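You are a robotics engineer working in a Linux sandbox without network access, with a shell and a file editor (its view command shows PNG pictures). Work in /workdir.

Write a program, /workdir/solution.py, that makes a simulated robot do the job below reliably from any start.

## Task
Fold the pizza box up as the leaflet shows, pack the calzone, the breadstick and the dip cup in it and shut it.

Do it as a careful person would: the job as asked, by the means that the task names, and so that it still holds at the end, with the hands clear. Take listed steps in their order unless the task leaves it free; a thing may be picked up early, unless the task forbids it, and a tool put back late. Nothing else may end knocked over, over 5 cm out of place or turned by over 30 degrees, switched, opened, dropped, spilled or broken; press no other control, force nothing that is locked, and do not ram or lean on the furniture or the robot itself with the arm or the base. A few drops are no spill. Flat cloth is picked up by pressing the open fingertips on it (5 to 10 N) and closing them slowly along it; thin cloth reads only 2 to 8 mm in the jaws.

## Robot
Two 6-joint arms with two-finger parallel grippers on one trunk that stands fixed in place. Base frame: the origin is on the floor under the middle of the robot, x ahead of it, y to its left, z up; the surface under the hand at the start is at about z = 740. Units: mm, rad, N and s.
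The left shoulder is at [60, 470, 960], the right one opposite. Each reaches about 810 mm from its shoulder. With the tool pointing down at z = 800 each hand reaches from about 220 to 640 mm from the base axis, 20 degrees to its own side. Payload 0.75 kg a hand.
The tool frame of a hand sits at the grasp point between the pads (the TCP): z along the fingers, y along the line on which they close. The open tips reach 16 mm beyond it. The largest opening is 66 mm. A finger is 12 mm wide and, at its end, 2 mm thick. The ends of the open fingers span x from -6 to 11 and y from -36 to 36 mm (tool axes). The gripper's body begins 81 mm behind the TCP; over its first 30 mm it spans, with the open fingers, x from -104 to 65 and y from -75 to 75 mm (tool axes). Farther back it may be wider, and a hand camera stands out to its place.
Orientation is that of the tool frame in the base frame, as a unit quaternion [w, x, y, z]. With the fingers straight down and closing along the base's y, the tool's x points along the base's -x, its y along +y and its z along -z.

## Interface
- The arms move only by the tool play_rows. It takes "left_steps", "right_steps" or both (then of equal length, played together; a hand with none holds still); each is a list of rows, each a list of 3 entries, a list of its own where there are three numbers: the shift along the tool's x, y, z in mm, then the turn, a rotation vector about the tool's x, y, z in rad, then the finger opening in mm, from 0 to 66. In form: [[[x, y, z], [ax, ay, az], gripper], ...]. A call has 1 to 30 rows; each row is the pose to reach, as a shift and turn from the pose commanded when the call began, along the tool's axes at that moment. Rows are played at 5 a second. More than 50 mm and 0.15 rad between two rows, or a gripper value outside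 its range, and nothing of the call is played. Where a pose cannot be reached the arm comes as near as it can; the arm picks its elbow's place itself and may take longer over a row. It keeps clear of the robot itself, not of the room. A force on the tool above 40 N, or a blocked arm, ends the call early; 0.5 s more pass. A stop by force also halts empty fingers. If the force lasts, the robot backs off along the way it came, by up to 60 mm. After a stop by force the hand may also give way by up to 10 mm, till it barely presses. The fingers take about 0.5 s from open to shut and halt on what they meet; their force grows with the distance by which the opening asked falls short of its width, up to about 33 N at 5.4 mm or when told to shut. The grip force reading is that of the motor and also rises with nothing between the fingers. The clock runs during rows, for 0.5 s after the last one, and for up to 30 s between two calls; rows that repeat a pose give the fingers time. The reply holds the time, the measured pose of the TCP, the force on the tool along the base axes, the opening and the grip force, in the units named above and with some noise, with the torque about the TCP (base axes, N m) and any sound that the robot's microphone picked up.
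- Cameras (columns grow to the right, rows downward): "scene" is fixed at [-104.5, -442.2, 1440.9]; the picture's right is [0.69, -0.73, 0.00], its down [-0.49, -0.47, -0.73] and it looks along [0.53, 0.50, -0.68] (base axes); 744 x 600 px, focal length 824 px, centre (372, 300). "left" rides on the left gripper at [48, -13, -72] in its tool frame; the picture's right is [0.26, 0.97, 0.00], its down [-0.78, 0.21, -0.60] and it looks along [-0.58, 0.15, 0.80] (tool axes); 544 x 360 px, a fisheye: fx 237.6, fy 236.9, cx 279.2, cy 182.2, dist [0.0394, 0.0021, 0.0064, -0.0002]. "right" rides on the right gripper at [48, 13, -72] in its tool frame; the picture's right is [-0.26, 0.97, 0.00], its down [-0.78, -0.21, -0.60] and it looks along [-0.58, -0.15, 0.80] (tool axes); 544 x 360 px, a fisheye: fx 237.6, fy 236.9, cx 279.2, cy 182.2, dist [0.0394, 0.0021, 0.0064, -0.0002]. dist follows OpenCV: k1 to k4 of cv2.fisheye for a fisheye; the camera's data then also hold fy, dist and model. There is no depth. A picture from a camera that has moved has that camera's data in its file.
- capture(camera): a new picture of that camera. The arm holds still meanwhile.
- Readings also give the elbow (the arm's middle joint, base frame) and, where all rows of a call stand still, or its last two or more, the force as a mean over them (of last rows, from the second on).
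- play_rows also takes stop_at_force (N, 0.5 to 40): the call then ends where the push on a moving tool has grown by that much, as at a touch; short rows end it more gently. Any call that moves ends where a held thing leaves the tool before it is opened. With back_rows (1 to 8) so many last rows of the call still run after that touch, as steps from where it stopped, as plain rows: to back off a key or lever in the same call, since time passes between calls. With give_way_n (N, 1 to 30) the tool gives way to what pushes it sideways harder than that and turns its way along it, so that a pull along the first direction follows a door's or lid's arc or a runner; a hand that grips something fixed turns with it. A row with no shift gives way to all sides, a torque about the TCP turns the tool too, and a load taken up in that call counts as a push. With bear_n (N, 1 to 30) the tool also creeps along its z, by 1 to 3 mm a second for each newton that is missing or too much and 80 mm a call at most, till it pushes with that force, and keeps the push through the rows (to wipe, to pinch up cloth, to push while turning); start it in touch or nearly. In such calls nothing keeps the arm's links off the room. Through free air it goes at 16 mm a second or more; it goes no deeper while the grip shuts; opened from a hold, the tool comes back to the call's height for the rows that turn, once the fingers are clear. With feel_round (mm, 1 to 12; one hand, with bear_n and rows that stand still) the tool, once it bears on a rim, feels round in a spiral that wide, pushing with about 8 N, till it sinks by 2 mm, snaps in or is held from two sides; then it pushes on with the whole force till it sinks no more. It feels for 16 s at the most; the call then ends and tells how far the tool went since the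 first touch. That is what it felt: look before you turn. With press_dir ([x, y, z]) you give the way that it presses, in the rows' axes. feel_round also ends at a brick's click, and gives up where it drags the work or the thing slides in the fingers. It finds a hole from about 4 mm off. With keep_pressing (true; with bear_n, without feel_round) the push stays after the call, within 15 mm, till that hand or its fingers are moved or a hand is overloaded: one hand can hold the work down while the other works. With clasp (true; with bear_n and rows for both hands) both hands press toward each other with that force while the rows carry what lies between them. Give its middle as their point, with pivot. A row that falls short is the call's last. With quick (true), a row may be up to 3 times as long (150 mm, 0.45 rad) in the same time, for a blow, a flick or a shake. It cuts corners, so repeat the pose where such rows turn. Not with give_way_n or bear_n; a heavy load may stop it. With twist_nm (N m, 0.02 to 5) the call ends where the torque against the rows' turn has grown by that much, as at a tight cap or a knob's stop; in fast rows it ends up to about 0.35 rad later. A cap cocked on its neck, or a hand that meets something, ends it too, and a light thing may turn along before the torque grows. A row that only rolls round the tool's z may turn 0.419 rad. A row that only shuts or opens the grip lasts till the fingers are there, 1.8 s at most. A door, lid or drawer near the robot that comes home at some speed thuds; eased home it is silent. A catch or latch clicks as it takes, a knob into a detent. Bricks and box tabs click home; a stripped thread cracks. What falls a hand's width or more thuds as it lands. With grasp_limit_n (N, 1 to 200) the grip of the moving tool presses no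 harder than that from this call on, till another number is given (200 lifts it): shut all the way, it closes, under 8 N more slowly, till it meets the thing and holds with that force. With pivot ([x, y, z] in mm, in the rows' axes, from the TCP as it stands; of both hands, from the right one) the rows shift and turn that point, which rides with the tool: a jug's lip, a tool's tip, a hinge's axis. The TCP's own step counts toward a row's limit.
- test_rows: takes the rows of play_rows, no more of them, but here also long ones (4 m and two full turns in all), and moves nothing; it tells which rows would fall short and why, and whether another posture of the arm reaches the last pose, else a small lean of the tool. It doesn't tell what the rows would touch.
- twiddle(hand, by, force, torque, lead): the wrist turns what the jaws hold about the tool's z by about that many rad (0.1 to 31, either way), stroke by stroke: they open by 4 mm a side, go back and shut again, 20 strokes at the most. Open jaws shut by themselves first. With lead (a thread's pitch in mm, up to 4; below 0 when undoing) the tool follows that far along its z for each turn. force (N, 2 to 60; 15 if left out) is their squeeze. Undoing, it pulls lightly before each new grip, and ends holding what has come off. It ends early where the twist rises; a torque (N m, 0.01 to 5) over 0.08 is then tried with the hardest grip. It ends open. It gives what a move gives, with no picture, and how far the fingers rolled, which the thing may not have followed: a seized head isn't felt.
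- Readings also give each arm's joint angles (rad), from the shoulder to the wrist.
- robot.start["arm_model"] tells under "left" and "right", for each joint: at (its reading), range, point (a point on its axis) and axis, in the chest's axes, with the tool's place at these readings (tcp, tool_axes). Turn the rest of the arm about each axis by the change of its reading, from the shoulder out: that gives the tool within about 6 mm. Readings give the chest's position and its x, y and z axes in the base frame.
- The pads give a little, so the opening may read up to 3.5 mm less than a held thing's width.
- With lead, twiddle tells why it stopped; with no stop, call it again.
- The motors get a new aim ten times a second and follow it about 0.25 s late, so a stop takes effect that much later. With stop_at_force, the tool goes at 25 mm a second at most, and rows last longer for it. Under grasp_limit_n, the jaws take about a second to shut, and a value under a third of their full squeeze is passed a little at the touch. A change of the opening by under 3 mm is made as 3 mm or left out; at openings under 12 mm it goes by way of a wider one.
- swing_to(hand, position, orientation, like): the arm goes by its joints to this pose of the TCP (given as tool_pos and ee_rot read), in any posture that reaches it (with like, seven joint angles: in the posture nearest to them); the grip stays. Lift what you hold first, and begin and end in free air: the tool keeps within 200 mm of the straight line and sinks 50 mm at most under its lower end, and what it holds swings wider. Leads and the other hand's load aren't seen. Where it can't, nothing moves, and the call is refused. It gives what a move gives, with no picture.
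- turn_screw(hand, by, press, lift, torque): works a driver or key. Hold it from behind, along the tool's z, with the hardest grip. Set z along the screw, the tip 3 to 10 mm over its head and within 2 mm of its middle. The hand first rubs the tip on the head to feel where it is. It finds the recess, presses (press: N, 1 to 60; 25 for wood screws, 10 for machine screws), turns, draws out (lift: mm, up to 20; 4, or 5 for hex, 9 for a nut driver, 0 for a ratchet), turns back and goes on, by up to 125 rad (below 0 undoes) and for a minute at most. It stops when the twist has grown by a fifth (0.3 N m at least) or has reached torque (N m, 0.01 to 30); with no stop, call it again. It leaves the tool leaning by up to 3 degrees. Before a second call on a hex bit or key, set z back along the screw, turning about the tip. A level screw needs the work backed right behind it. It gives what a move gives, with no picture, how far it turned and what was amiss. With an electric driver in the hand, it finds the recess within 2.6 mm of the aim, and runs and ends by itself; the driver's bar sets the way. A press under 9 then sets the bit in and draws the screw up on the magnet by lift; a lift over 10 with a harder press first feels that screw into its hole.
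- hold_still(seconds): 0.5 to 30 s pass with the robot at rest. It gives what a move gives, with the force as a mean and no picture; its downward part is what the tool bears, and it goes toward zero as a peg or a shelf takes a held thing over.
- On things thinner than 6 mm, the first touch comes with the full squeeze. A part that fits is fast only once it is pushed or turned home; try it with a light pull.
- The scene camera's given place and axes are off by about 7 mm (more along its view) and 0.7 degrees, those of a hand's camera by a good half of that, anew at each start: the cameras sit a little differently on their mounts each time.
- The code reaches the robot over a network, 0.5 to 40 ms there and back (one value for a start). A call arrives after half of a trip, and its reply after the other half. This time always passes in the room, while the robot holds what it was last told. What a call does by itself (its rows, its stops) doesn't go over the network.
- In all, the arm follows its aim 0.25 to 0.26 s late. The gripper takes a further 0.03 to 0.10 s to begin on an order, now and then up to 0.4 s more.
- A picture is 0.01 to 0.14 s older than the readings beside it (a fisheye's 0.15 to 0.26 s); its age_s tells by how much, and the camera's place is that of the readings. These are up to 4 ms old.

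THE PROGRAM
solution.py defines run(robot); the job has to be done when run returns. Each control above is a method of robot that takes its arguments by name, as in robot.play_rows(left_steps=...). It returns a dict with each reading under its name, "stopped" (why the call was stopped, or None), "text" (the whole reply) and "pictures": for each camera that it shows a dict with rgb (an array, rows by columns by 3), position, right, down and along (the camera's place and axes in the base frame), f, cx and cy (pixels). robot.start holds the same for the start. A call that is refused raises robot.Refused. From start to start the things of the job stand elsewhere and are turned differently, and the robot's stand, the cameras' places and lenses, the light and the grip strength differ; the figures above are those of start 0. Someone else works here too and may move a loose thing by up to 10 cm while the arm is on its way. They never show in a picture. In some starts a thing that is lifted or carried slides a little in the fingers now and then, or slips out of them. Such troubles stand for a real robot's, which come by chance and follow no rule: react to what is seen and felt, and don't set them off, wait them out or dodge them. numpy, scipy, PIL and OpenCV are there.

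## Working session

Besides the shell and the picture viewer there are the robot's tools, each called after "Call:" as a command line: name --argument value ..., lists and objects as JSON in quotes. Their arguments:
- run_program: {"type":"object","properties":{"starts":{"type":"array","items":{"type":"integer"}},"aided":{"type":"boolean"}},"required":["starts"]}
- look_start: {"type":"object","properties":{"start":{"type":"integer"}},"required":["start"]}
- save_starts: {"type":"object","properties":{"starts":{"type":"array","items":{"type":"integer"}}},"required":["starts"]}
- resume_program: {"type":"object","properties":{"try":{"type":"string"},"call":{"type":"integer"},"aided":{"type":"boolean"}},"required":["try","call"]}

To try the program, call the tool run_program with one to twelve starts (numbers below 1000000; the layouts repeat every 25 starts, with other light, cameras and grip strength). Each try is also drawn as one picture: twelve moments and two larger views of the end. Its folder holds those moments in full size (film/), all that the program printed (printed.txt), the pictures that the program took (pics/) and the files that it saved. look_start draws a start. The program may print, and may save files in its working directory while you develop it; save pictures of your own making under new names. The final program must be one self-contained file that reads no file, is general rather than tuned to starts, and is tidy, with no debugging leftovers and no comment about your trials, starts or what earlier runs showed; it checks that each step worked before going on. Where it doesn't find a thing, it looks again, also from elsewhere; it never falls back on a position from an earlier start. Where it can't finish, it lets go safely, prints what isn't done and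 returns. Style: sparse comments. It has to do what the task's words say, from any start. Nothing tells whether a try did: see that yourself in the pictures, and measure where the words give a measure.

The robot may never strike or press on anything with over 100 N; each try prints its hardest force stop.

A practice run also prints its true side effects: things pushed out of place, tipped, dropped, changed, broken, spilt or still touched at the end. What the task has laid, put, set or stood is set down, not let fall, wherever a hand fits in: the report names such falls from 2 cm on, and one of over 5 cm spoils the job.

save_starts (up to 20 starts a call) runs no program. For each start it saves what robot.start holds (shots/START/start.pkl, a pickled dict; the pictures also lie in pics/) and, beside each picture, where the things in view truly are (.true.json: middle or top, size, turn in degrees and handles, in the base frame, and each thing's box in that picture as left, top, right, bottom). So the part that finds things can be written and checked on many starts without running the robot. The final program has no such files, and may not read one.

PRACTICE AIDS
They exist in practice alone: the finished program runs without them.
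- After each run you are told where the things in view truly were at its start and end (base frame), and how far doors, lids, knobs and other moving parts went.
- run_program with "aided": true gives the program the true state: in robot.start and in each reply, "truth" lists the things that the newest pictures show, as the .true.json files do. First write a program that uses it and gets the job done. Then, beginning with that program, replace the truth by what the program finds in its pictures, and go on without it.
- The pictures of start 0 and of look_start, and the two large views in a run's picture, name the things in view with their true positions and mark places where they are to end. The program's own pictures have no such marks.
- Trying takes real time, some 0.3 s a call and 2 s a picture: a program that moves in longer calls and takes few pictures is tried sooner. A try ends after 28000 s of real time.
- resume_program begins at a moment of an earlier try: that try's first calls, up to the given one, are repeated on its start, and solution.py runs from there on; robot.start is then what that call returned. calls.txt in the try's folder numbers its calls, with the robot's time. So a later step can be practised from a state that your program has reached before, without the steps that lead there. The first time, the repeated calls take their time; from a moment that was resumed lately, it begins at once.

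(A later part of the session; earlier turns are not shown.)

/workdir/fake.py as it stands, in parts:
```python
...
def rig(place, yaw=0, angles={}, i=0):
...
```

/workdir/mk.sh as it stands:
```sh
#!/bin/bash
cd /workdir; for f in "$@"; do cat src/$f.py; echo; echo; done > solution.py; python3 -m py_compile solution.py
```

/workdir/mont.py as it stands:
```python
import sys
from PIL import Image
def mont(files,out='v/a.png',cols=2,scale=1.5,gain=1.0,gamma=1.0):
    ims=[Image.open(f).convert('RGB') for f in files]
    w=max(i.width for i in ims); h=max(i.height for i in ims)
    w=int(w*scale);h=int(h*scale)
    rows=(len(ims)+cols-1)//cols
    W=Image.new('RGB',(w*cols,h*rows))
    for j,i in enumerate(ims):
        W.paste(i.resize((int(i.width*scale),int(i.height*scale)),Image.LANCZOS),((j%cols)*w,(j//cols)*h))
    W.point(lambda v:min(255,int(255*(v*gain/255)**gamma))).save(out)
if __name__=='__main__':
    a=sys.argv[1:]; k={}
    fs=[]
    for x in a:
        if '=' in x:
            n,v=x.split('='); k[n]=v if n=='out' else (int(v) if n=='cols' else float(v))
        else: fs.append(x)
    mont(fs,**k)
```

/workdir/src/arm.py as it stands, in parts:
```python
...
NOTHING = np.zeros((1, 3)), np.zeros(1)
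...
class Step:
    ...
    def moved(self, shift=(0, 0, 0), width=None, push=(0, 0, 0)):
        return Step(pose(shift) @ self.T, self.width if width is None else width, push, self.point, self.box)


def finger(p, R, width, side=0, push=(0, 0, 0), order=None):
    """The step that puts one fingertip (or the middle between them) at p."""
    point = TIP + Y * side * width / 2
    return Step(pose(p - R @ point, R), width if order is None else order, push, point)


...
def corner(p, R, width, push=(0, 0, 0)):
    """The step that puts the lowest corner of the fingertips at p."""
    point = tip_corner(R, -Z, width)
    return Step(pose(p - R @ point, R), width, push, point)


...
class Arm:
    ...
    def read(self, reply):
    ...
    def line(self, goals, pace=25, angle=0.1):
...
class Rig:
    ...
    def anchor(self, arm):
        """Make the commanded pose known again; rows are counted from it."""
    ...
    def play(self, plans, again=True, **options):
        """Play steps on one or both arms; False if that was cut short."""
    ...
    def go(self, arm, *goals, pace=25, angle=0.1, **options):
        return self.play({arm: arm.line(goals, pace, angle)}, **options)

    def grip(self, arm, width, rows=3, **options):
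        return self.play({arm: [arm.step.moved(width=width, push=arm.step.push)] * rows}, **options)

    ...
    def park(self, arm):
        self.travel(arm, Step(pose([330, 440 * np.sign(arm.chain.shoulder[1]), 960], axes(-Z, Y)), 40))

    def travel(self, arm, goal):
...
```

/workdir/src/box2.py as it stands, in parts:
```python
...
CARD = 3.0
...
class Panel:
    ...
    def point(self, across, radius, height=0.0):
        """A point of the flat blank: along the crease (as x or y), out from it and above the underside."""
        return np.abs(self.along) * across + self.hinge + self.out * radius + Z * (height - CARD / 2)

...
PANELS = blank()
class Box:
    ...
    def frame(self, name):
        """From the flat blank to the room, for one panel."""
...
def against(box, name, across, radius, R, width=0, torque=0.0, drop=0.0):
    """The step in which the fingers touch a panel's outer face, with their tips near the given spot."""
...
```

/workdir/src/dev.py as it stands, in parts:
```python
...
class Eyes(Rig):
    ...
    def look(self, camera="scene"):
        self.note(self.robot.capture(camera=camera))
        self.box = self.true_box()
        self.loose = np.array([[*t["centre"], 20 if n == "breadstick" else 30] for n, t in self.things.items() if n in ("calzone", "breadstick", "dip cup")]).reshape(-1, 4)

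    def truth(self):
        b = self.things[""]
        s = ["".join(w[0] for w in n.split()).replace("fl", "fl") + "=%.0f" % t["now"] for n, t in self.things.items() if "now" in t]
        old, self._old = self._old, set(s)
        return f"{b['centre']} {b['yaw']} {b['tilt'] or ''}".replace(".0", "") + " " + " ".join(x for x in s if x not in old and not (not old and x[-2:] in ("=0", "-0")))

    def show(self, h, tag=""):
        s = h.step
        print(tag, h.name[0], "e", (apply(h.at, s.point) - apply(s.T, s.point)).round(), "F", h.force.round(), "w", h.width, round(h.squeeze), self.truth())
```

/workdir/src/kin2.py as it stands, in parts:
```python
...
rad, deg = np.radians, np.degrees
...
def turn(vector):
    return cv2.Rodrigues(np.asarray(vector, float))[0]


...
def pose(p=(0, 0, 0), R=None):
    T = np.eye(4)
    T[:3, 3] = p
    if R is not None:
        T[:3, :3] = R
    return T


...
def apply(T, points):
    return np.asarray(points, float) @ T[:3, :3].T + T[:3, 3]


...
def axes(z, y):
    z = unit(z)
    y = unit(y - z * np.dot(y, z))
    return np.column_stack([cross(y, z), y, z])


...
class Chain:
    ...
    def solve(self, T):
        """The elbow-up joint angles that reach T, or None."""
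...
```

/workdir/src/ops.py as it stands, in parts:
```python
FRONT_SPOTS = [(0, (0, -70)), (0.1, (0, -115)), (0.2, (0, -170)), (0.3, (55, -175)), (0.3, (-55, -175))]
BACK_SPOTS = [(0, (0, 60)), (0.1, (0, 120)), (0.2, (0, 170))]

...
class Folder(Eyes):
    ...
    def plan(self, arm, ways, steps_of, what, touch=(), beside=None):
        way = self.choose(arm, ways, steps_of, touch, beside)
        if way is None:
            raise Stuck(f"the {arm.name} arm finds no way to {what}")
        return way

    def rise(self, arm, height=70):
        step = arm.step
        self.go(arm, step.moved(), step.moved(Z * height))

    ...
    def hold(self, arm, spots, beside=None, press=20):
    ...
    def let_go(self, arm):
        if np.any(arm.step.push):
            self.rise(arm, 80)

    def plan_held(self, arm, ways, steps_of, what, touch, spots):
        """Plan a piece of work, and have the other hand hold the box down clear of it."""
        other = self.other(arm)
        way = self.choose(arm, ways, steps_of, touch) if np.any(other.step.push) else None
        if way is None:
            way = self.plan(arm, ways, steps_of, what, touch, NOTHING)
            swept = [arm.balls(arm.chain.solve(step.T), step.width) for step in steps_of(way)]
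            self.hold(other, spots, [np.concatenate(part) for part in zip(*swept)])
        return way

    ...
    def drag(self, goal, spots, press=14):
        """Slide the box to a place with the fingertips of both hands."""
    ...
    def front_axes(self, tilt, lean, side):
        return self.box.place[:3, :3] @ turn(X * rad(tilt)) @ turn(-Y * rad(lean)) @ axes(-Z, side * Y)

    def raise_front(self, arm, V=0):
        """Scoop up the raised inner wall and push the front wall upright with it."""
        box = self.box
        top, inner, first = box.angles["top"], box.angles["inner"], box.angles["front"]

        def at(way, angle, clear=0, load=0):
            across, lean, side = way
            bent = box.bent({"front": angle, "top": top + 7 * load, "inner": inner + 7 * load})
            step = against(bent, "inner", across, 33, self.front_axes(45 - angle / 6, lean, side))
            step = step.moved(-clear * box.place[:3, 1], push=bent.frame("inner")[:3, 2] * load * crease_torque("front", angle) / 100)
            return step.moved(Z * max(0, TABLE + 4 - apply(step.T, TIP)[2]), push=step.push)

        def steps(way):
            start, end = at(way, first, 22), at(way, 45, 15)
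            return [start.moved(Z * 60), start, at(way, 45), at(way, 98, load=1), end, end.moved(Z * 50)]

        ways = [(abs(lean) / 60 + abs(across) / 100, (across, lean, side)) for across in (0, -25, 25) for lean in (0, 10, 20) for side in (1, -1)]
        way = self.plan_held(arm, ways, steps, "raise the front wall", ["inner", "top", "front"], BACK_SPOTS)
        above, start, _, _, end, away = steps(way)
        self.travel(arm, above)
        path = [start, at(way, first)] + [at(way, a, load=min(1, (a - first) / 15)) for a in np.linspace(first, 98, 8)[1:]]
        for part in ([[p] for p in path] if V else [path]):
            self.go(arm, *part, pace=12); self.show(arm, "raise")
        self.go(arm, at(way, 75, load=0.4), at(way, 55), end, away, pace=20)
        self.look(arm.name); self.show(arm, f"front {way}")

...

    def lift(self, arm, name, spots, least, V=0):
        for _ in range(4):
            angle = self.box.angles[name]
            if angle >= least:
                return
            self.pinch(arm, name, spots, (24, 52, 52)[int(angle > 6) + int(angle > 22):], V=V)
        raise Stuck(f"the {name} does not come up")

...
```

Call:
resume_program --try "runs/053_start0" --call 182 --aided true

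```text
start 0: the program ran to its end; ended at 392 s after 22 calls; force stops 0; side effects: wp box is still touched; picture: runs/057_start0/film.png
truly, at the start (base frame, mm): pizza box middle [416.0, 110.0, 741.0], turned 11.0 degrees; calzone middle [398.0, -261.0, 761.0], turned -55.0 degrees; pizza box inside top [416.0, 111.0, 743.0], turned 11.0 degrees; breadstick middle [474.0, -222.0, 760.0], turned -68.0 degrees; dip cup middle [545.0, -185.0, 762.0], turned -52.0 degrees; pizza box left side middle [306.0, 88.0, 741.0], turned to 0.0 degrees (shut 90.0, open 0.0); pizza box left front ear middle [329.0, -27.0, 741.0], turned to -0.0 degrees (shut 90.0, open 0.0); pizza box front wall middle [439.0, -5.0, 741.0], turned to -0.0 degrees (shut 90.0, open 0.0); pizza box wall top middle [445.0, -34.0, 741.0], turned to -0.0 degrees (shut 90.0, open 0.0); serving board middle [474.0, -222.0, 745.0], turned -62.0 degrees; pizza box left back ear middle [284.0, 202.0, 741.0], turned to 0.0 degrees (shut 90.0, open 0.0); pizza box inner wall middle [450.0, -62.0, 741.0], turned to 0.0 degrees (shut 90.0, open 0.0); pizza box back wall middle [394.0, 225.0, 741.0], turned to -0.0 degrees (shut 90.0, open 0.0); pizza box right side middle [526.0, 132.0, 741.0], turned to 0.0 degrees (shut 90.0, open 0.0); pizza box right front ear middle [549.0, 16.0, 741.0], turned to -0.0 degrees (shut 90.0, open 0.0); pizza box right back ear middle [503.0, 246.0, 741.0], turned to 0.0 degrees (shut 90.0, open 0.0)
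truly, at the end (base frame, mm): pizza box middle [388.0, 104.0, 741.0], turned 0.0 degrees; calzone middle [398.0, -261.0, 761.0], turned -55.0 degrees; pizza box inside top [388.0, 106.0, 743.0], turned 0.0 degrees; breadstick middle [474.0, -222.0, 760.0], turned -68.0 degrees; dip cup middle [545.0, -185.0, 762.0], turned -52.0 degrees; pizza box inner wall middle [388.0, 3.0, 799.0], turned to 70.9 degrees (shut 90.0, open 0.0); pizza box back wall middle [388.0, 221.0, 742.0], turned to 0.0 degrees (shut 90.0, open 0.0); pizza box right back ear middle [449.0, 195.0, 770.0], turned to 83.7 degrees (shut 90.0, open 0.0); pizza box wall top middle [388.0, -19.0, 785.0], turned to 31.3 degrees (shut 90.0, open 0.0); pizza box left back ear middle [328.0, 194.0, 769.0], turned to 86.8 degrees (shut 90.0, open 0.0); pizza box front wall middle [388.0, -3.0, 762.0], turned to 52.0 degrees (shut 90.0, open 0.0); pizza box left front ear middle [329.0, 13.0, 769.0], turned to 84.3 degrees (shut 90.0, open 0.0); pizza box right front ear middle [448.0, 13.0, 770.0], turned to 84.2 degrees (shut 90.0, open 0.0); pizza box right side middle [477.0, 104.0, 767.0], turned to 84.5 degrees (shut 90.0, open 0.0); pizza box left side middle [300.0, 104.0, 767.0], turned to 86.1 degrees (shut 90.0, open 0.0); pizza box lid middle [388.0, 333.0, 742.0], turned to -0.0 degrees (shut 90.0, open 0.0)
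truly, parts that move: pizza box left side turns from 90 (shut) to 0 (open) degrees: 0 at the start, 0 to 87.8 on the way, 86.1 at the end; pizza box left front ear turns from 90 (shut) to 0 (open) degrees: -0 at the start, -0 to 91 on the way, 84.3 at the end; pizza box front wall turns from 90 (shut) to 0 (open) degrees: -0 at the start, -0 to 90.6 on the way, 52 at the end; pizza box wall top turns from 90 (shut) to 0 (open) degrees: -0 at the start, -0 to 59.2 on the way, 31.3 at the end; pizza box left back ear turns from 90 (shut) to 0 (open) degrees: 0 at the start, 0 to 86.8 on the way, 86.8 at the end; pizza box inner wall turns from 90 (shut) to 0 (open) degrees: 0 at the start, 0 to 122.4 on the way, 70.9 at the end; pizza box back wall turns from 90 (shut) to 0 (open) degrees: -0 at the start, -0 to -0 on the way, 0 at the end; pizza box right side turns from 90 (shut) to 0 (open) degrees: 0 at the start, 0 to 87.8 on the way, 84.5 at the end
hold l e [-1.  1. -2.] F [-3.  3. 23.] w 3.2 0 [387, 103, 741] 0  
roll r e [-3. -5. -6.] F [-8. -9.  7.] w 59.4 0 [387, 103, 741] 0  iw=108 rs=82 wt=13 ls=83 fw=91 lfe=91 rfe=91
meet r e [-1.  3.  2.] F [-0.  0.  7.] w 43.5 2 [387, 103, 741] 0  iw=114 rs=83 wt=14 ls=84 fw=90 lfe=90 rfe=90
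down r e [-1.  6.  4.] F [-0.  2. 10.] w 37.8 8 [387, 103, 741] 0  iw=116 rs=84 wt=17
down r e [-1.  7.  5.] F [-1. -1. 12.] w 34.6 6 [387, 103, 741] 0  iw=117 rs=85 wt=24 ls=85
down r e [-2.  8.  6.] F [-2. -2. 17.] w 29.7 6 [387, 103, 741] 0  iw=116 rs=86 wt=34 ls=86
STOP row 4 (right hand): the held thing left the tool; the commanded pose 
squeeze r e [ 1. -1.  0.] F [ -6. -11.   1.] w 8.4 19 [388, 103, 741] 0  iw=120 rs=88 wt=59 ls=88
squeeze r e [-4. -1. -9.] F [-1.  0.  4.] w 8.1 33 [388, 103, 741] 0  
rolled (0, 8, -1) r e [ 1.  0. -1.] F [ 0.  0. -5.] w 30.0 0 [388, 104, 741] 0  iw=71 rs=85 wt=31 ls=86 fw=52 lfe=84 rfe=84
```

```bash
cd /workdir
python3 - <<'E'
s=open('src/ops.py').read()
a=s.index("    def raise_front(self"); b=s.index("    def lift(self")
s=s[:a]+'''    def take_wall(self, arm, name, spots, beside=None):
        """Grip a side wall from above."""
        box, panel = self.box, PANELS[name]

        def steps(way):
            across, lean, sign = way
            spot = apply(box.frame(name), panel.point(across, 26, CARD / 2))
            step = finger(spot, box.place[:3, :3] @ turn(X * rad(lean)) @ axes(-Z, sign * X), 24)
            return [step.moved(Z * 60), step]

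        toward = -np.sign(arm.chain.shoulder[1])
        ways = [(cost + lean / 100, (across, toward * lean, sign)) for cost, across in spots for lean in (0, 15, 30, 42) for sign in (1, -1)]
        self.let_go(arm)
        above, step = steps(self.plan(arm, ways, steps, f"grip the {name}", [name], beside))
        self.travel(arm, above)
        self.go(arm, step, pace=15)
        self.grip(arm, 0, 2, grasp_limit_n=25)
        self.show(arm, "took")

    def swept(self, arm, steps):
        balls = [arm.balls(arm.chain.solve(step.T), step.width) for step in steps]
        return [np.concatenate(part) for part in zip(*balls)]

    def raise_front(self, arm, V=0):
        """While the other hand lifts the box a little, get under the front panels and push them upright."""
        box, other = self.box, self.other(arm)

        def under(way, reach, height):
            across, lean, side = way
            return corner(apply(box.place, [across, -198.7 + reach, height]), self.front_axes(44, lean, side), 0)

        def at(way, angle, clear=0, load=0):
            across, lean, side = way
            bent = box.bent({"front": angle, "top": 6 * load, "inner": 6 * load})
            step = against(bent, "inner", across, 30, self.front_axes(45 - angle / 6, lean, side))
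            return step.moved(-clear * box.place[:3, 1], push=bent.frame("inner")[:3, 2] * load * 1.5)

        def steps(way):
            start, end = under(way, -20, 4), at(way, 45, 15)
            return [start.moved(Z * 60), start, at(way, 45), at(way, 89, load=1), end, end.moved(Z * 50)]

        ways = [(abs(lean) / 60 + abs(across + 20) / 100, (across, lean, side)) for across in (-20, 0) for lean in (0, 10, 20) for side in (1, -1)]
        way = self.plan(arm, ways, steps, "raise the front wall", ["inner", "top", "front"], NOTHING)
        above, start, _, _, end, away = steps(way)
        self.let_go(arm)
        self.take_wall(other, "near side", [(0, -10), (0.2, 10)], self.swept(arm, steps(way)))
        self.travel(arm, above)
        self.go(arm, start, pace=15)
        held = other.step
        self.go(other, held.moved(Z * 30), pace=10); self.show(other, "lifted")
        self.look("right")
        self.go(arm, under(way, 10, 4), pace=8); self.show(arm, "under")
        self.play({other: other.line([held, held.moved(push=-Z * 12)], 8), arm: arm.line([at(way, 20)], 8)}); self.show(arm, "down")
        path = [at(way, a, load=2 if a < 40 else 1) for a in np.linspace(30, 89, 5)]
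        for part in ([[p] for p in path] if V else [path]):
            self.go(arm, *part, pace=12); self.show(arm, "raise")
        self.go(arm, at(way, 70, load=0.4), at(way, 55), end, away, pace=20)
        self.play({other: [held, held.moved(width=24), held.moved(width=24)] + other.line([held.moved(Z * 60, 24)])[1:]})
        self.look(arm.name); self.show(arm, f"front {way}")

    def roll(self, arm, V=0):
        """Roll the inner wall over with one finger while the other backs the front wall, then squeeze it home."""
        box = self.box
        first = box.angles["front"]

        def at(way, front, top, inner, tilt, width, radius, force=0, clear=0):
            across, lean, side = way
            bent = box.bent({"front": front, "top": top, "inner": inner})
            F = bent.frame("inner")
            spot = apply(F, PANELS["inner"].point(across, radius, -1 - clear))
            step = finger(spot, self.front_axes(tilt, lean, side), width, side, F[:3, 2] * force)
            step.box = bent
            return step

        def path(way):
            return [at(way, first, 3, 3, 28, 62, 30, clear=25), at(way, 70, 3, 3, 28, 62, 20, 1, 8), at(way, 90, 3, 3, 28, 62, 14, 3, 1),
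                    at(way, 91, 22, 14, 28, 62, 14, 13, 1), at(way, 90, 45, 8, 24, 62, 22, 7, 1), at(way, 87, 75, 8, 16, 62, 34, 3),
                    at(way, 87, 92, 25, 8, 58, 38, 6), at(way, 87, 92, 48, 4, 40, 40), at(way, 89, 92, 88, 0, 12, 42)]

        def steps(way):
            keys = path(way)
            last = keys[-1].moved(box.place[:3, 1] * 6, 30)
            return [keys[0].moved(Z * 50), keys[0], keys[3], keys[5], keys[7], keys[8], last, last.moved(Z * 70)]

        ways = [(abs(lean) / 60 + abs(across) / 100, (across, lean, side)) for across in (0, -15) for lean in (0, 8, 16, 24, 30) for side in (1, -1)]
        way = self.plan_held(arm, ways, steps, "roll the inner wall over", ["inner", "top", "front", "near front ear", "far front ear"], BACK_SPOTS)
        keys = steps(way)
        self.travel(arm, keys[0])
        *over, middle, home = path(way)
        for part in ([[p] for p in over] if V else [over]):
            self.go(arm, *part, pace=10, grasp_limit_n=200); self.show(arm, "roll")
        self.play({arm: [middle.moved(width=0, push=-Z * 5)] * 4}, grasp_limit_n=9); self.show(arm, "meet")
        for k in (0.5, 1):
            self.go(arm, middle.toward(home, k).moved(width=0, push=-Z * (5 + 8 * k)), pace=5); self.show(arm, "down")
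        self.play({arm: [arm.step] * 4}, grasp_limit_n=200); self.show(arm, "squeeze")
        self.play({arm: [arm.step.moved(width=arm.width + 5, push=arm.step.push)]})
        self.go(arm, keys[-2], keys[-1])
        self.look(arm.name); self.show(arm, f"rolled {way}")

'''+s[b:]
s=s.replace("BACK_SPOTS = [(0, (0, 60)), (0.1, (0, 120)), (0.2, (0, 170))]","BACK_SPOTS = [(0, (0, 20)), (0.3, (0, 40)), (0.6, (0, 60))]")
s=s.replace('''            swept = [arm.balls(arm.chain.solve(step.T), step.width) for step in steps_of(way)]
            self.hold(other, spots, [np.concatenate(part) for part in zip(*swept)])''','''            self.hold(other, spots, self.swept(arm, steps_of(way)))''')
open('src/ops.py','w').write(s)
E
cat > src/e24.py <<'E'
def run(robot):
    g = Folder(robot); L, R = g.left, g.right
    g.known = {"near side":85,"far side":84,"near back ear":87,"far back ear":84,"near front ear":84,"far front ear":84}
    g.look(); g.truth()
    g.anchor(R); g.anchor(L); g.rise(R, 50)
    for _ in range(2):
        g.drag(pose([385, 100, 740]), {"left": [(0, (0, 200)), (0.2, (0, 240))], "right": [(0, (0, -50)), (0.2, (0, -115))]})
    g.raise_front(R, V=1)
    g.roll(R, V=1)
E
./mk.sh kin2 arm box2 dev ops e24;  cat > a_.py <<'E'
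from fake import *
A={"near side":85,"far side":84,"near back ear":87,"far back ear":84,"near front ear":84,"far front ear":84}
S,g=rig((387,103),0,A); L,R=g.left,g.right
g.raise_front(R); g.box=g.box.bent({"front":43})
g.roll(R); print(S.apply(L.step.T,L.step.point))
E
python3 a_.py
```

```text
front (-20, 0, 1)
rolled (0, 8, 1)
[387. 163. 742.]
```

Call:
resume_program --try "runs/052_start0" --call 140 --aided true

```text
start 0: the program ran to its end; ended at 378 s after 63 calls; force stops 3, the hardest at 40 N; side effects: wp box is still touched; wp box inner is still touched; picture: runs/058_start0/film.png
truly, at the start (base frame, mm): pizza box middle [416.0, 110.0, 741.0], turned 11.0 degrees; calzone middle [398.0, -261.0, 761.0], turned -55.0 degrees; pizza box inside top [416.0, 111.0, 743.0], turned 11.0 degrees; breadstick middle [474.0, -222.0, 760.0], turned -68.0 degrees; dip cup middle [545.0, -185.0, 762.0], turned -52.0 degrees; pizza box left side middle [306.0, 88.0, 741.0], turned to 0.0 degrees (shut 90.0, open 0.0); pizza box left front ear middle [329.0, -27.0, 741.0], turned to -0.0 degrees (shut 90.0, open 0.0); pizza box front wall middle [439.0, -5.0, 741.0], turned to -0.0 degrees (shut 90.0, open 0.0); pizza box wall top middle [445.0, -34.0, 741.0], turned to -0.0 degrees (shut 90.0, open 0.0); serving board middle [474.0, -222.0, 745.0], turned -62.0 degrees; pizza box left back ear middle [284.0, 202.0, 741.0], turned to 0.0 degrees (shut 90.0, open 0.0); pizza box inner wall middle [450.0, -62.0, 741.0], turned to 0.0 degrees (shut 90.0, open 0.0); pizza box back wall middle [394.0, 225.0, 741.0], turned to -0.0 degrees (shut 90.0, open 0.0); pizza box right side middle [526.0, 132.0, 741.0], turned to 0.0 degrees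 (shut 90.0, open 0.0); pizza box right front ear middle [549.0, 16.0, 741.0], turned to -0.0 degrees (shut 90.0, open 0.0); pizza box right back ear middle [503.0, 246.0, 741.0], turned to 0.0 degrees (shut 90.0, open 0.0)
truly, at the end (base frame, mm): pizza box middle [388.0, 104.0, 741.0], turned -1.0 degrees; calzone middle [398.0, -261.0, 761.0], turned -55.0 degrees; pizza box inside top [388.0, 106.0, 743.0], turned -1.0 degrees; breadstick middle [474.0, -222.0, 760.0], turned -68.0 degrees; dip cup middle [545.0, -185.0, 762.0], turned -52.0 degrees; pizza box inner wall middle [387.0, 32.0, 816.0], turned to 2.9 degrees (shut 90.0, open 0.0); pizza box wall top middle [387.0, 13.0, 795.0], turned to 41.9 degrees (shut 90.0, open 0.0); pizza box back wall middle [390.0, 221.0, 742.0], turned to 0.1 degrees (shut 90.0, open 0.0); pizza box right back ear middle [456.0, 194.0, 774.0], turned to 83.8 degrees (shut 90.0, open 0.0); pizza box front wall middle [387.0, 12.0, 767.0], turned to 87.9 degrees (shut 90.0, open 0.0); pizza box left back ear middle [324.0, 195.0, 774.0], turned to 86.8 degrees (shut 90.0, open 0.0); pizza box left front ear middle [322.0, 20.0, 774.0], turned to 96.2 degrees (shut 90.0, open 0.0); pizza box right front ear middle [453.0, 18.0, 774.0], turned to 96.6 degrees (shut 90.0, open 0.0); pizza box right side middle [482.0, 103.0, 766.0], turned to 73.6 degrees (shut 90.0, open 0.0); pizza box left side middle [295.0, 106.0, 766.0], turned to 74.2 degrees (shut 90.0, open 0.0); pizza box lid middle [392.0, 333.0, 742.0], turned to -0.1 degrees (shut 90.0, open 0.0)
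truly, parts that move: pizza box left side turns from 90 (shut) to 0 (open) degrees: 0 at the start, 0 to 90.8 on the way, 74.2 at the end; pizza box left front ear turns from 90 (shut) to 0 (open) degrees: -0 at the start, -0 to 152.8 on the way, 96.2 at the end; pizza box front wall turns from 90 (shut) to 0 (open) degrees: -0 at the start, -1.6 to 104.8 on the way, 87.9 at the end; pizza box wall top turns from 90 (shut) to 0 (open) degrees: -0 at the start, -0 to 69.3 on the way, 41.9 at the end; pizza box left back ear turns from 90 (shut) to 0 (open) degrees: 0 at the start, 0 to 86.8 on the way, 86.8 at the end; pizza box inner wall turns from 90 (shut) to 0 (open) degrees: 0 at the start, 0 to 14.7 on the way, 2.9 at the end; pizza box back wall turns from 90 (shut) to 0 (open) degrees: -0 at the start, -0.1 to 0.4 on the way, 0.1 at the end; pizza box right side turns from 90 (shut) to 0 (open) degrees: 0 at the start, 0 to 84.5 on the way, 73.6 at the end
 [-1.  2. -2.] F [-2.  3.  2.] w 1.9 33 [386, 100, 742] -1  ls=90 bw=0
lifted l e [ 0.  1. -1.] F [ 1. -1. -6.] w 1.9 33 [385, 98, 760] -1 8 fw=0 ls=81 bw=-0
under r e [ 5. -7. -2.] F [-4. -7.  5.] w 0.0 26 [387, 102, 760] 0 9 fw=-0
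down r e [ 3. -3. -2.] F [ 6.  3. -8.] w 0.0 26 [385, 98, 743] -2 1 iw=6 wt=7 fw=13 ls=91 bw=0
raise r e [ 4. -1.  4.] F [ 0. -5. -3.] w 0.0 26 [386, 101, 741] -1  iw=15 wt=25 fw=21 ls=90
raise r e [ 4. -3.  1.] F [ 0. -3. -2.] w 0.0 26 [386, 101, 741] -1  iw=14 wt=26 fw=28
raise r e [ 3. -1.  2.] F [-5. -8.  2.] w 0.0 25 [386, 101, 741] -1  iw=8 wt=22 fw=51 lfe=87
raise r e [ 2. -1.  1.] F [-6. -9.  3.] w 0.0 26 [386, 101, 741] -1  iw=7 wt=20 rfe=86 fw=68 rs=83 lfe=88
raise r e [ 1. -1.  0.] F [-6. -9.  1.] w 0.0 26 [386, 101, 741] -1  iw=6 wt=18 rfe=88 fw=83 lfe=89
front (-20, 10, 1) r e [ 0. -0.  1.] F [ 1.  1. -6.] w 0.0 26 [386, 101, 742] -1  iw=1 wt=10 rfe=84 fw=38 lfe=84 ls=86
hold l e [ 0.  2. -1.] F [-2.  3. 22.] w 3.8 0 [386, 101, 741] -1  l=-0
roll r e [-1. -2. -1.] F [-1. -1.  3.] w 61.8 0 [386, 101, 741] -1  
roll r e [-0.  0.  0.] F [-6. -6.  1.] w 61.6 0 [386, 101, 741] -1  iw=2 wt=12 rfe=85 fw=65 lfe=86 ls=85
roll r e [0. 1. 2.] F [-6. -9.  2.] w 61.6 0 [386, 101, 741] -1  iw=3 wt=14 rfe=89 fw=88 rs=82 lfe=89 ls=84
roll r e [-4.  2. -3.] F [ -5. -12.   6.] w 61.3 0 [386, 101, 741] -1  iw=9 wt=27 rfe=104 fw=92 lfe=110
roll r e [-4. -3. -7.] F [ -8. -14.   5.] w 61.3 0 [386, 101, 741] -1  iw=10 wt=35 rfe=134 fw=95 rs=81 lfe=124 ls=79
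roll r e [-2. -4. -4.] F [ -9. -13.   6.] w 61.3 0 [387, 101, 741] -1  wt=50 rfe=150 fw=103 rs=72 lfe=146 ls=71
STOP row 2 (left hand): the force on the tool passed its limit at 40 N (th
roll r e [2. 1. 3.] F [1. 0. 5.] w 58.1 0 [388, 102, 741] -1  iw=8 wt=51 rfe=139 rs=68 lfe=140 ls=69
STOP row 3 (right hand): the force on the tool passed its limit at 40 N (t
meet r e [0. 0. 2.] F [ 3.  5. -1.] w 52.4 0 [388, 103, 741] -1  wt=52 rfe=144 fw=105 rs=67 lfe=144 ls=68
down r e [ 3. 19. 39.] F [ -8. -11.  31.] w 25.1 3 [388, 103, 741] -1  iw=10 wt=56 rfe=149 fw=104 rs=71 lfe=149 ls=71
down r e [ 3. 26. 45.] F [-10. -12.  34.] w 21.1 7 [388, 103, 741] -1  wt=58 rfe=150 fw=103 rs=72 lfe=150 ls=72
STOP row 2 (right hand): the force on the tool passed its limit at 40 N (t
squeeze r e [0. 1. 3.] F [ 3.  6. -0.] w 0.0 0 [388, 104, 741] -1  iw=6 wt=63 rfe=136 fw=99 rs=74 lfe=137 ls=74
rolled (-15, 0, 1) r e [ 4. -2. -1.] F [ 1.  2. -5.] w 29.7 0 [388, 104, 741] -1  iw=3 wt=42 rfe=97 fw=88 lfe=96
```

```bash
cd /workdir; python3 - <<'E'
s=open('src/ops.py').read()
a=s.index("            return [at(way, first, 3, 3, 28"); b=s.index("        def steps(way):\n            keys = path(way)")
s=s[:a]+'''            return [at(way, first, 10, 2, 25, 62, 36, clear=18), at(way, 70, 12, 2, 25, 62, 36, 1, 2), at(way, 84, 25, 6, 24, 62, 36, 2, 1),
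                    at(way, 85, 50, 9, 20, 62, 36, 2.5), at(way, 85, 75, 10, 16, 62, 36, 3), at(way, 85, 88, 18, 12, 62, 36, 6),
                    at(way, 86, 90, 30, 8, 58, 38, 4), at(way, 87, 92, 48, 4, 40, 40), at(way, 89, 92, 88, 0, 12, 42)]

'''+s[b:]
open('src/ops.py','w').write(s)
E
cat > src/e24.py <<'E'
def run(robot):
    g = Folder(robot); L, R = g.left, g.right
    g.known = {"near side":85,"far side":84,"near back ear":87,"far back ear":84,"near front ear":84,"far front ear":84, "front": 38, "top": 10}
    g.look(); g.truth()
    g.anchor(R); g.anchor(L)
    g.roll(R, V=1)
E
./mk.sh kin2 arm box2 dev ops e24; grep -n capture runs/058_start0/calls.txt | tail -4 | tr '\n' ';'
```

```text
158:158 308.5 s capture;166:166 328.6 s capture;176:176 342.0 s capture;203:203 378.4 s capture;
```

Call:
resume_program --try "runs/058_start0" --call 176 --aided true

```text
start 0: the program ran to its end; ended at 372 s after 21 calls; force stops 0; side effects: wp box is still touched; picture: runs/059_start0/film.png
truly, at the start (base frame, mm): pizza box middle [416.0, 110.0, 741.0], turned 11.0 degrees; calzone middle [398.0, -261.0, 761.0], turned -55.0 degrees; pizza box inside top [416.0, 111.0, 743.0], turned 11.0 degrees; breadstick middle [474.0, -222.0, 760.0], turned -68.0 degrees; dip cup middle [545.0, -185.0, 762.0], turned -52.0 degrees; pizza box left side middle [306.0, 88.0, 741.0], turned to 0.0 degrees (shut 90.0, open 0.0); pizza box left front ear middle [329.0, -27.0, 741.0], turned to -0.0 degrees (shut 90.0, open 0.0); pizza box front wall middle [439.0, -5.0, 741.0], turned to -0.0 degrees (shut 90.0, open 0.0); pizza box wall top middle [445.0, -34.0, 741.0], turned to -0.0 degrees (shut 90.0, open 0.0); serving board middle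 [474.0, -222.0, 745.0], turned -62.0 degrees; pizza box left back ear middle [284.0, 202.0, 741.0], turned to 0.0 degrees (shut 90.0, open 0.0); pizza box inner wall middle [450.0, -62.0, 741.0], turned to 0.0 degrees (shut 90.0, open 0.0); pizza box back wall middle [394.0, 225.0, 741.0], turned to -0.0 degrees (shut 90.0, open 0.0); pizza box right side middle [526.0, 132.0, 741.0], turned to 0.0 degrees (shut 90.0, open 0.0); pizza box right front ear middle [549.0, 16.0, 741.0], turned to -0.0 degrees (shut 90.0, open 0.0); pizza box right back ear middle [503.0, 246.0, 741.0], turned to 0.0 degrees (shut 90.0, open 0.0)
truly, at the end (base frame, mm): pizza box middle [386.0, 100.0, 741.0], turned -1.0 degrees; calzone middle [398.0, -261.0, 761.0], turned -55.0 degrees; pizza box inside top [386.0, 102.0, 743.0], turned -1.0 degrees; breadstick middle [474.0, -222.0, 760.0], turned -68.0 degrees; dip cup middle [545.0, -185.0, 762.0], turned -52.0 degrees; pizza box inner wall middle [384.0, -3.0, 803.0], turned to 37.8 degrees (shut 90.0, open 0.0); pizza box back wall middle [389.0, 217.0, 742.0], turned to 0.1 degrees (shut 90.0, open 0.0); pizza box right back ear middle [449.0, 190.0, 770.0], turned to 83.8 degrees (shut 90.0, open 0.0); pizza box left back ear middle [328.0, 191.0, 769.0], turned to 86.8 degrees (shut 90.0, open 0.0); pizza box wall top middle [383.0, -24.0, 784.0], turned to 53.8 degrees (shut 90.0, open 0.0); pizza box front wall middle [384.0, -8.0, 761.0], turned to 49.9 degrees (shut 90.0, open 0.0); pizza box right front ear middle [444.0, 7.0, 770.0], turned to 84.0 degrees (shut 90.0, open 0.0); pizza box left front ear middle [325.0, 10.0, 769.0], turned to 83.9 degrees (shut 90.0, open 0.0); pizza box right side middle [475.0,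 98.0, 767.0], turned to 84.5 degrees (shut 90.0, open 0.0); pizza box left side middle [298.0, 102.0, 767.0], turned to 86.0 degrees (shut 90.0, open 0.0); pizza box lid middle [391.0, 329.0, 742.0], turned to -0.1 degrees (shut 90.0, open 0.0)
truly, parts that move: pizza box left side turns from 90 (shut) to 0 (open) degrees: 0 at the start, 0 to 90.8 on the way, 86 at the end; pizza box left front ear turns from 90 (shut) to 0 (open) degrees: -0 at the start, -0 to 96.6 on the way, 83.9 at the end; pizza box front wall turns from 90 (shut) to 0 (open) degrees: -0 at the start, -1.6 to 90.9 on the way, 49.9 at the end; pizza box wall top turns from 90 (shut) to 0 (open) degrees: -0 at the start, -0 to 97 on the way, 53.8 at the end; pizza box left back ear turns from 90 (shut) to 0 (open) degrees: 0 at the start, 0 to 86.8 on the way, 86.8 at the end; pizza box inner wall turns from 90 (shut) to 0 (open) degrees: 0 at the start, 0 to 74.1 on the way, 37.8 at the end; pizza box back wall turns from 90 (shut) to 0 (open) degrees: -0 at the start, -0.1 to 0.4 on the way, 0.1 at the end; pizza box right side turns from 90 (shut) to 0 (open) degrees: 0 at the start, 0 to 90 on the way, 84.5 at the end
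hold l e [ 0.  1. -1.] F [-1.  2. 22.] w 3.8 0 [386, 101, 741] -1  l=-0
roll r e [-0.  0.  0.] F [2. 0. 3.] w 61.8 0 [386, 101, 741] -1  
roll r e [ 0. -1. -0.] F [-6. -8.  1.] w 61.6 0 [386, 101, 741] -1  ls=85 iw=3 wt=13 lfe=86 fw=70 rfe=86 rs=82
roll r e [ 0. -1. -0.] F [-6. -8.  3.] w 61.6 0 [386, 101, 741] -1  ls=84 iw=4 wt=15 lfe=90 fw=89 rfe=90
roll r e [ 0. -1.  1.] F [ -5. -10.   4.] w 61.8 0 [387, 101, 741] -1  iw=13 wt=34 lfe=96 fw=91 rfe=94
roll r e [1. 1. 2.] F [-5. -8.  6.] w 61.8 0 [387, 101, 741] -1  iw=14 wt=59 lfe=97 rfe=99 rs=83
roll r e [ 0. -4. -3.] F [-5. -7.  6.] w 62.1 2 [387, 101, 741] -1  ls=90 wt=92 lfe=89 fw=85 rfe=89 rs=90
roll r e [ 1. -4. -1.] F [-6. -9.  7.] w 58.3 0 [387, 101, 741] -1  iw=31 wt=88 fw=86
meet r e [-2. -1. -4.] F [-2. -1.  5.] w 42.4 0 [387, 101, 741] -1  iw=41 wt=97 lfe=90 fw=88 rfe=90
down r e [-5.  1. -8.] F [4. 8. 2.] w 25.4 2 [386, 101, 741] -1  iw=63 fw=89
down r e [-4.  5. -1.] F [ 1.  3. 11.] w 24.6 8 [386, 100, 741] -1  wt=96
squeeze r e [-4.  5. -2.] F [-3. -4. 13.] w 21.6 30 [386, 100, 741] -1  iw=74 wt=89
rolled (0, 8, 1) r e [-0.  1.  2.] F [ 4.  7. -3.] w 31.1 0 [386, 100, 741] -1  ls=86 iw=38 wt=54 lfe=84 fw=50 rfe=84 rs=84
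```

```bash
cd /workdir
python3 - <<'E'
s=open('src/ops.py').read()
a=s.index("        for k in (0.5, 1):\n            self.go(arm, middle"); b=s.index("        self.go(arm, keys[-2], keys[-1])")
s=s[:a]+'''        low = at(way, 88, 92, 66, -6, 24, 44)
        self.go(arm, low.moved(width=0, push=-Z * 4), pace=5); self.show(arm, "down")
        self.play({arm: [low.moved(width=0)] * 4}, grasp_limit_n=200); self.show(arm, "squeeze")
        for tilt, pull in ((0, 0), (6, 0), (6, 6), (12, 6), (0, 0), (0, -15)):
            self.go(arm, at(way, 89, 90, 88, tilt, 12, 42).moved(width=0, push=Z * pull)); self.show(arm, f"{tilt} {pull}")
        self.play({arm: [arm.step.moved(width=arm.width + 5)]})
'''+s[b:]
s=s.replace('''self.go(arm, *part, pace=10, grasp_limit_n=200); self.show(arm, "roll")''','''self.go(arm, *part, pace=10, grasp_limit_n=200); self.show(arm, "roll")''')
open('src/ops.py','w').write(s)
E
sed -i 's/g.roll(R, V=1)/g.roll(R)/' src/e24.py; ./mk.sh kin2 arm box2 dev ops e24
```

```text
(no output)
```

Call:
resume_program --try "runs/058_start0" --call 176 --aided true

```text
start 0: the program ran to its end; ended at 375 s after 20 calls; force stops 0; side effects: wp box is still touched; picture: runs/060_start0/film.png
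truly, at the start (base frame, mm): pizza box middle [416.0, 110.0, 741.0], turned 11.0 degrees; calzone middle [398.0, -261.0, 761.0], turned -55.0 degrees; pizza box inside top [416.0, 111.0, 743.0], turned 11.0 degrees; breadstick middle [474.0, -222.0, 760.0], turned -68.0 degrees; dip cup middle [545.0, -185.0, 762.0], turned -52.0 degrees; pizza box left side middle [306.0, 88.0, 741.0], turned to 0.0 degrees (shut 90.0, open 0.0); pizza box left front ear middle [329.0, -27.0, 741.0], turned to -0.0 degrees (shut 90.0, open 0.0); pizza box front wall middle [439.0, -5.0, 741.0], turned to -0.0 degrees (shut 90.0, open 0.0); pizza box wall top middle [445.0, -34.0, 741.0], turned to -0.0 degrees (shut 90.0, open 0.0); serving board middle [474.0, -222.0, 745.0], turned -62.0 degrees; pizza box left back ear middle [284.0, 202.0, 741.0], turned to 0.0 degrees (shut 90.0, open 0.0); pizza box inner wall middle [450.0, -62.0, 741.0], turned to 0.0 degrees (shut 90.0, open 0.0); pizza box back wall middle [394.0, 225.0, 741.0], turned to -0.0 degrees (shut 90.0, open 0.0); pizza box right side middle [526.0, 132.0, 741.0], turned to 0.0 degrees (shut 90.0, open 0.0); pizza box right front ear middle [549.0, 16.0, 741.0], turned to -0.0 degrees (shut 90.0, open 0.0); pizza box right back ear middle [503.0, 246.0, 741.0], turned to 0.0 degrees (shut 90.0, open 0.0)
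truly, at the end (base frame, mm): pizza box middle [389.0, 102.0, 741.0], turned -1.0 degrees; calzone middle [398.0, -261.0, 761.0], turned -55.0 degrees; pizza box inside top [389.0, 103.0, 743.0], turned -1.0 degrees; breadstick middle [474.0, -222.0, 760.0], turned -68.0 degrees; dip cup middle [545.0, -185.0, 762.0], turned -52.0 degrees; pizza box wall top middle [388.0, 13.0, 793.0], turned to 77.9 degrees (shut 90.0, open 0.0); pizza box back wall middle [390.0, 219.0, 742.0], turned to 0.0 degrees (shut 90.0, open 0.0); pizza box right back ear middle [448.0, 192.0, 767.0], turned to 83.8 degrees (shut 90.0, open 0.0); pizza box left back ear middle [332.0, 192.0, 767.0], turned to 86.8 degrees (shut 90.0, open 0.0); pizza box inner wall middle [388.0, 17.0, 769.0], turned to 101.1 degrees (shut 90.0, open 0.0); pizza box front wall middle [388.0, 10.0, 767.0], turned to 89.6 degrees (shut 90.0, open 0.0); pizza box left front ear middle [330.0, 14.0, 767.0], turned to 89.6 degrees (shut 90.0, open 0.0); pizza box right front ear middle [445.0, 13.0, 767.0], turned to 89.6 degrees (shut 90.0, open 0.0); pizza box right side middle [476.0, 101.0, 767.0], turned to 89.2 degrees (shut 90.0, open 0.0); pizza box left side middle [302.0, 103.0, 767.0], turned to 89.6 degrees (shut 90.0, open 0.0); pizza box lid middle [391.0, 331.0, 742.0], turned to -0.0 degrees (shut 90.0, open 0.0)
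truly, parts that move: pizza box left side turns from 90 (shut) to 0 (open) degrees: 0 at the start, 0 to 90 on the way, 89.6 at the end; pizza box left front ear turns from 90 (shut) to 0 (open) degrees: -0 at the start, -0 to 90 on the way, 89.6 at the end; pizza box front wall turns from 90 (shut) to 0 (open) degrees: -0 at the start, -0 to 90.5 on the way, 89.6 at the end; pizza box wall top turns from 90 (shut) to 0 (open) degrees: -0 at the start, -0 to 97 on the way, 77.9 at the end; pizza box left back ear turns from 90 (shut) to 0 (open) degrees: 0 at the start, 0 to 86.8 on the way, 86.8 at the end; pizza box inner wall turns from 90 (shut) to 0 (open) degrees: 0 at the start, 0 to 114.2 on the way, 101.1 at the end; pizza box back wall turns from 90 (shut) to 0 (open) degrees: -0 at the start, -0 to -0 on the way, 0 at the end; pizza box right side turns from 90 (shut) to 0 (open) degrees: 0 at the start, 0 to 90 on the way, 89.2 at the end
hold l e [ 0.  2. -1.] F [-2.  2. 21.] w 4.1 0 [386, 101, 741] -1  l=-0
roll r e [ 2. -4. -2.] F [ -8. -10.   6.] w 58.3 0 [387, 101, 741] -1  ls=90 iw=32 wt=88 lfe=89 fw=86 rfe=89 rs=90
meet r e [-3. -1. -4.] F [-6. -9.  3.] w 40.2 2 [387, 101, 741] -1  iw=43 wt=97 lfe=90 fw=88 rfe=90
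down r e [-1. -4. -3.] F [1. 4. 8.] w 27.0 6 [387, 101, 741] -1  iw=62 fw=89
squeeze r e [ 6. -9. -2.] F [5. 6. 7.] w 9.2 33 [391, 104, 741] 0  iw=111 wt=69 fw=90
0 0 r e [ 5. -1.  2.] F [12. 17. -8.] w 8.1 32 [390, 103, 741] 0  iw=113 wt=67 rs=89
6 0 r e [ 5. -1.  2.] F [12. 16. -4.] w 8.9 33 [390, 103, 741] 0  iw=114 wt=66
6 6 r e [ 5. -1.  2.] F [  9.  13. -11.] w 9.2 33 [390, 103, 742] 0  
12 6 r e [4. 1. 3.] F [12. 16. -7.] w 12.4 33 [390, 103, 741] 0  wt=62
0 0 r e [ 2. -2.  1.] F [ -8. -14.   4.] w 8.1 32 [389, 102, 741] -1  iw=104 wt=76
0 -15 r e [ 2. -2.  1.] F [-2. -5. 19.] w 8.1 32 [389, 102, 741] -1  wt=77
rolled (0, 8, 1) r e [-0.  1. -2.] F [ 2.  2. -6.] w 30.2 0 [389, 102, 741] -1  iw=101 wt=78
```

```bash
cd /workdir; grep -il "click\|sound\|heard" runs/0*/replies.txt; grep -io ".\{60\}\(click\|sound\|heard\|microph\).\{80\}" runs/060_start0/replies.txt; tail -4 runs/060_start0/replies.txt | sed 's/[a-z]*_[a-z_ ]*: \[[^]]*\] | //g' | cut -c1-300; ls runs/060_start0/pics; tail -1 runs/060_start0/calls.txt; python3 mont.py $(ls runs/060_start0/pics/*right.png | tail -1) runs/060_start0/film/11*.png cols=2 gamma=0.8
```

```text
t: 371.4 | left_width: 4.1 | left_gripper_force: 0.0 | right_width: 8.1 | right_gripper_force: 32.1 | right joints allow a turn about the tool's z of: [1.92, -4.014]
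t: 372.6 | left_width: 4.1 | left_gripper_force: 0.1 | right_width: 8.1 | right_gripper_force: 32.3 | right joints allow a turn about the tool's z of: [1.92, -4.014]
t: 373.8 | left_width: 3.8 | left_gripper_force: 0.0 | right_width: 13.2 | right_gripper_force: 0.0 | right joints allow a turn about the tool's z of: [1.92, -4.014]
t: 375.1 | left_width: 3.8 | left_gripper_force: 0.0 | right_width: 30.2 | right_gripper_force: 0.1 | right joints allow a turn about the tool's z of: [1.92, -4.014]
221_right.json
221_right.png
222_scene.json
222_scene.png
242_right.json
242_right.png
196 375.2 s capture
```

View /workdir/v/a.png

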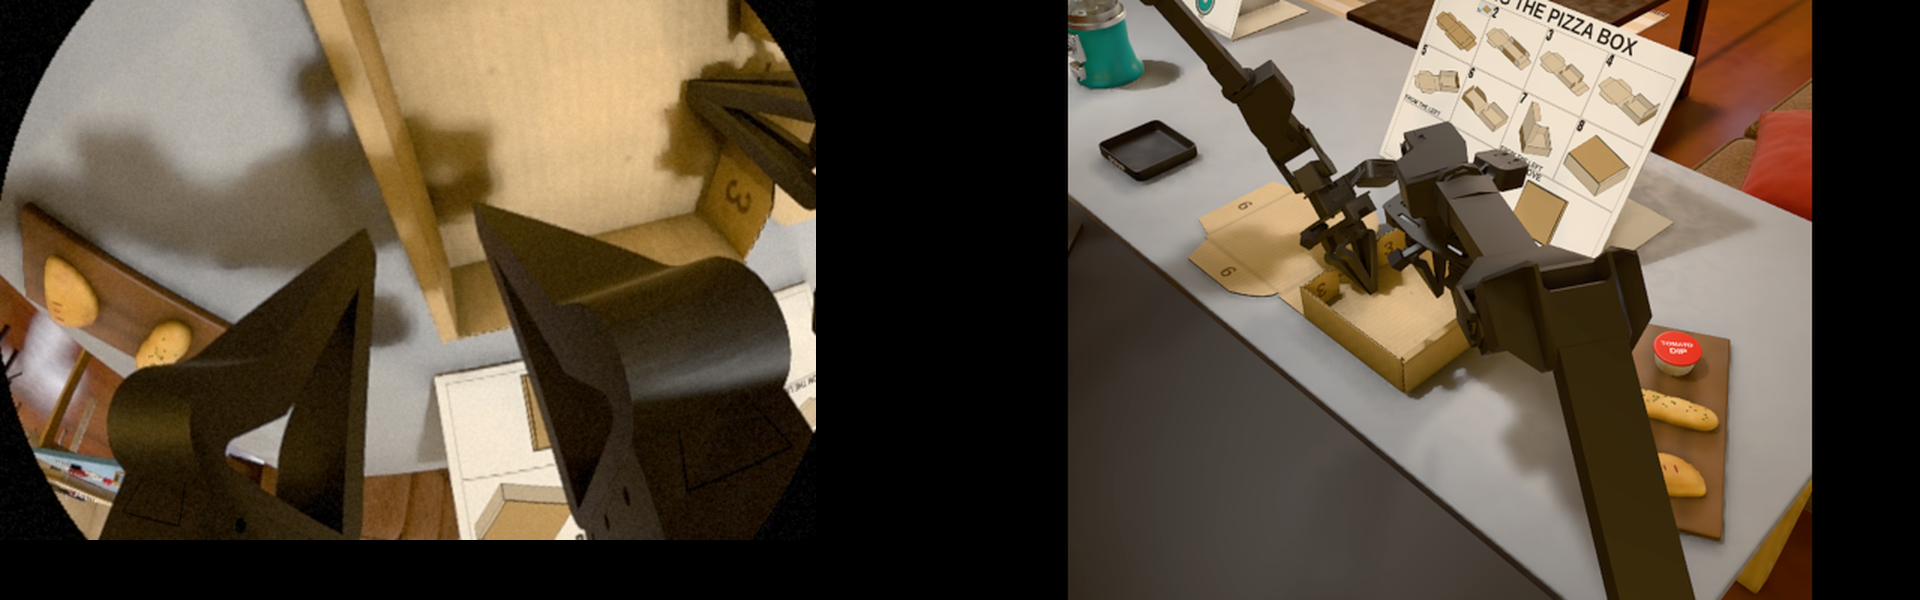

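```bash
cd /workdir
cat > src/e26.py <<'E'
KNOWN = {"near side":90,"far side":90,"near back ear":87,"far back ear":84,"near front ear":90,"far front ear":90, "front": 90, "top": 80, "inner": 100}
def run(robot):
    g = Folder(robot); L, R = g.left, g.right
    g.known = KNOWN
    g.look(); g.truth()
    g.anchor(R); g.anchor(L); g.rise(L, 80); g.park(L)
    def steps(way):
        step = finger(apply(g.box.place, [0, -88, 56]), g.box.place[:3, :3] @ turn(X * rad(way[0])) @ axes(-Z, way[1] * X), 30)
        return [step.moved(Z * 40), step]
    above, step = steps(g.plan(R, [(t / 50, (t, s)) for t in (0, 8, 16) for s in (1, -1)], steps, "press", ["top", "inner", "front"]))
    g.travel(R, above)
    for f in (0, 8, 16, 24, 30, 0):
        g.go(R, step.moved(push=-Z * f), pace=8); g.show(R, f"press {f}")
    g.go(R, above); g.look("right"); g.show(R)
E
./mk.sh kin2 arm box2 dev ops e26
```

```text
(no output)
```

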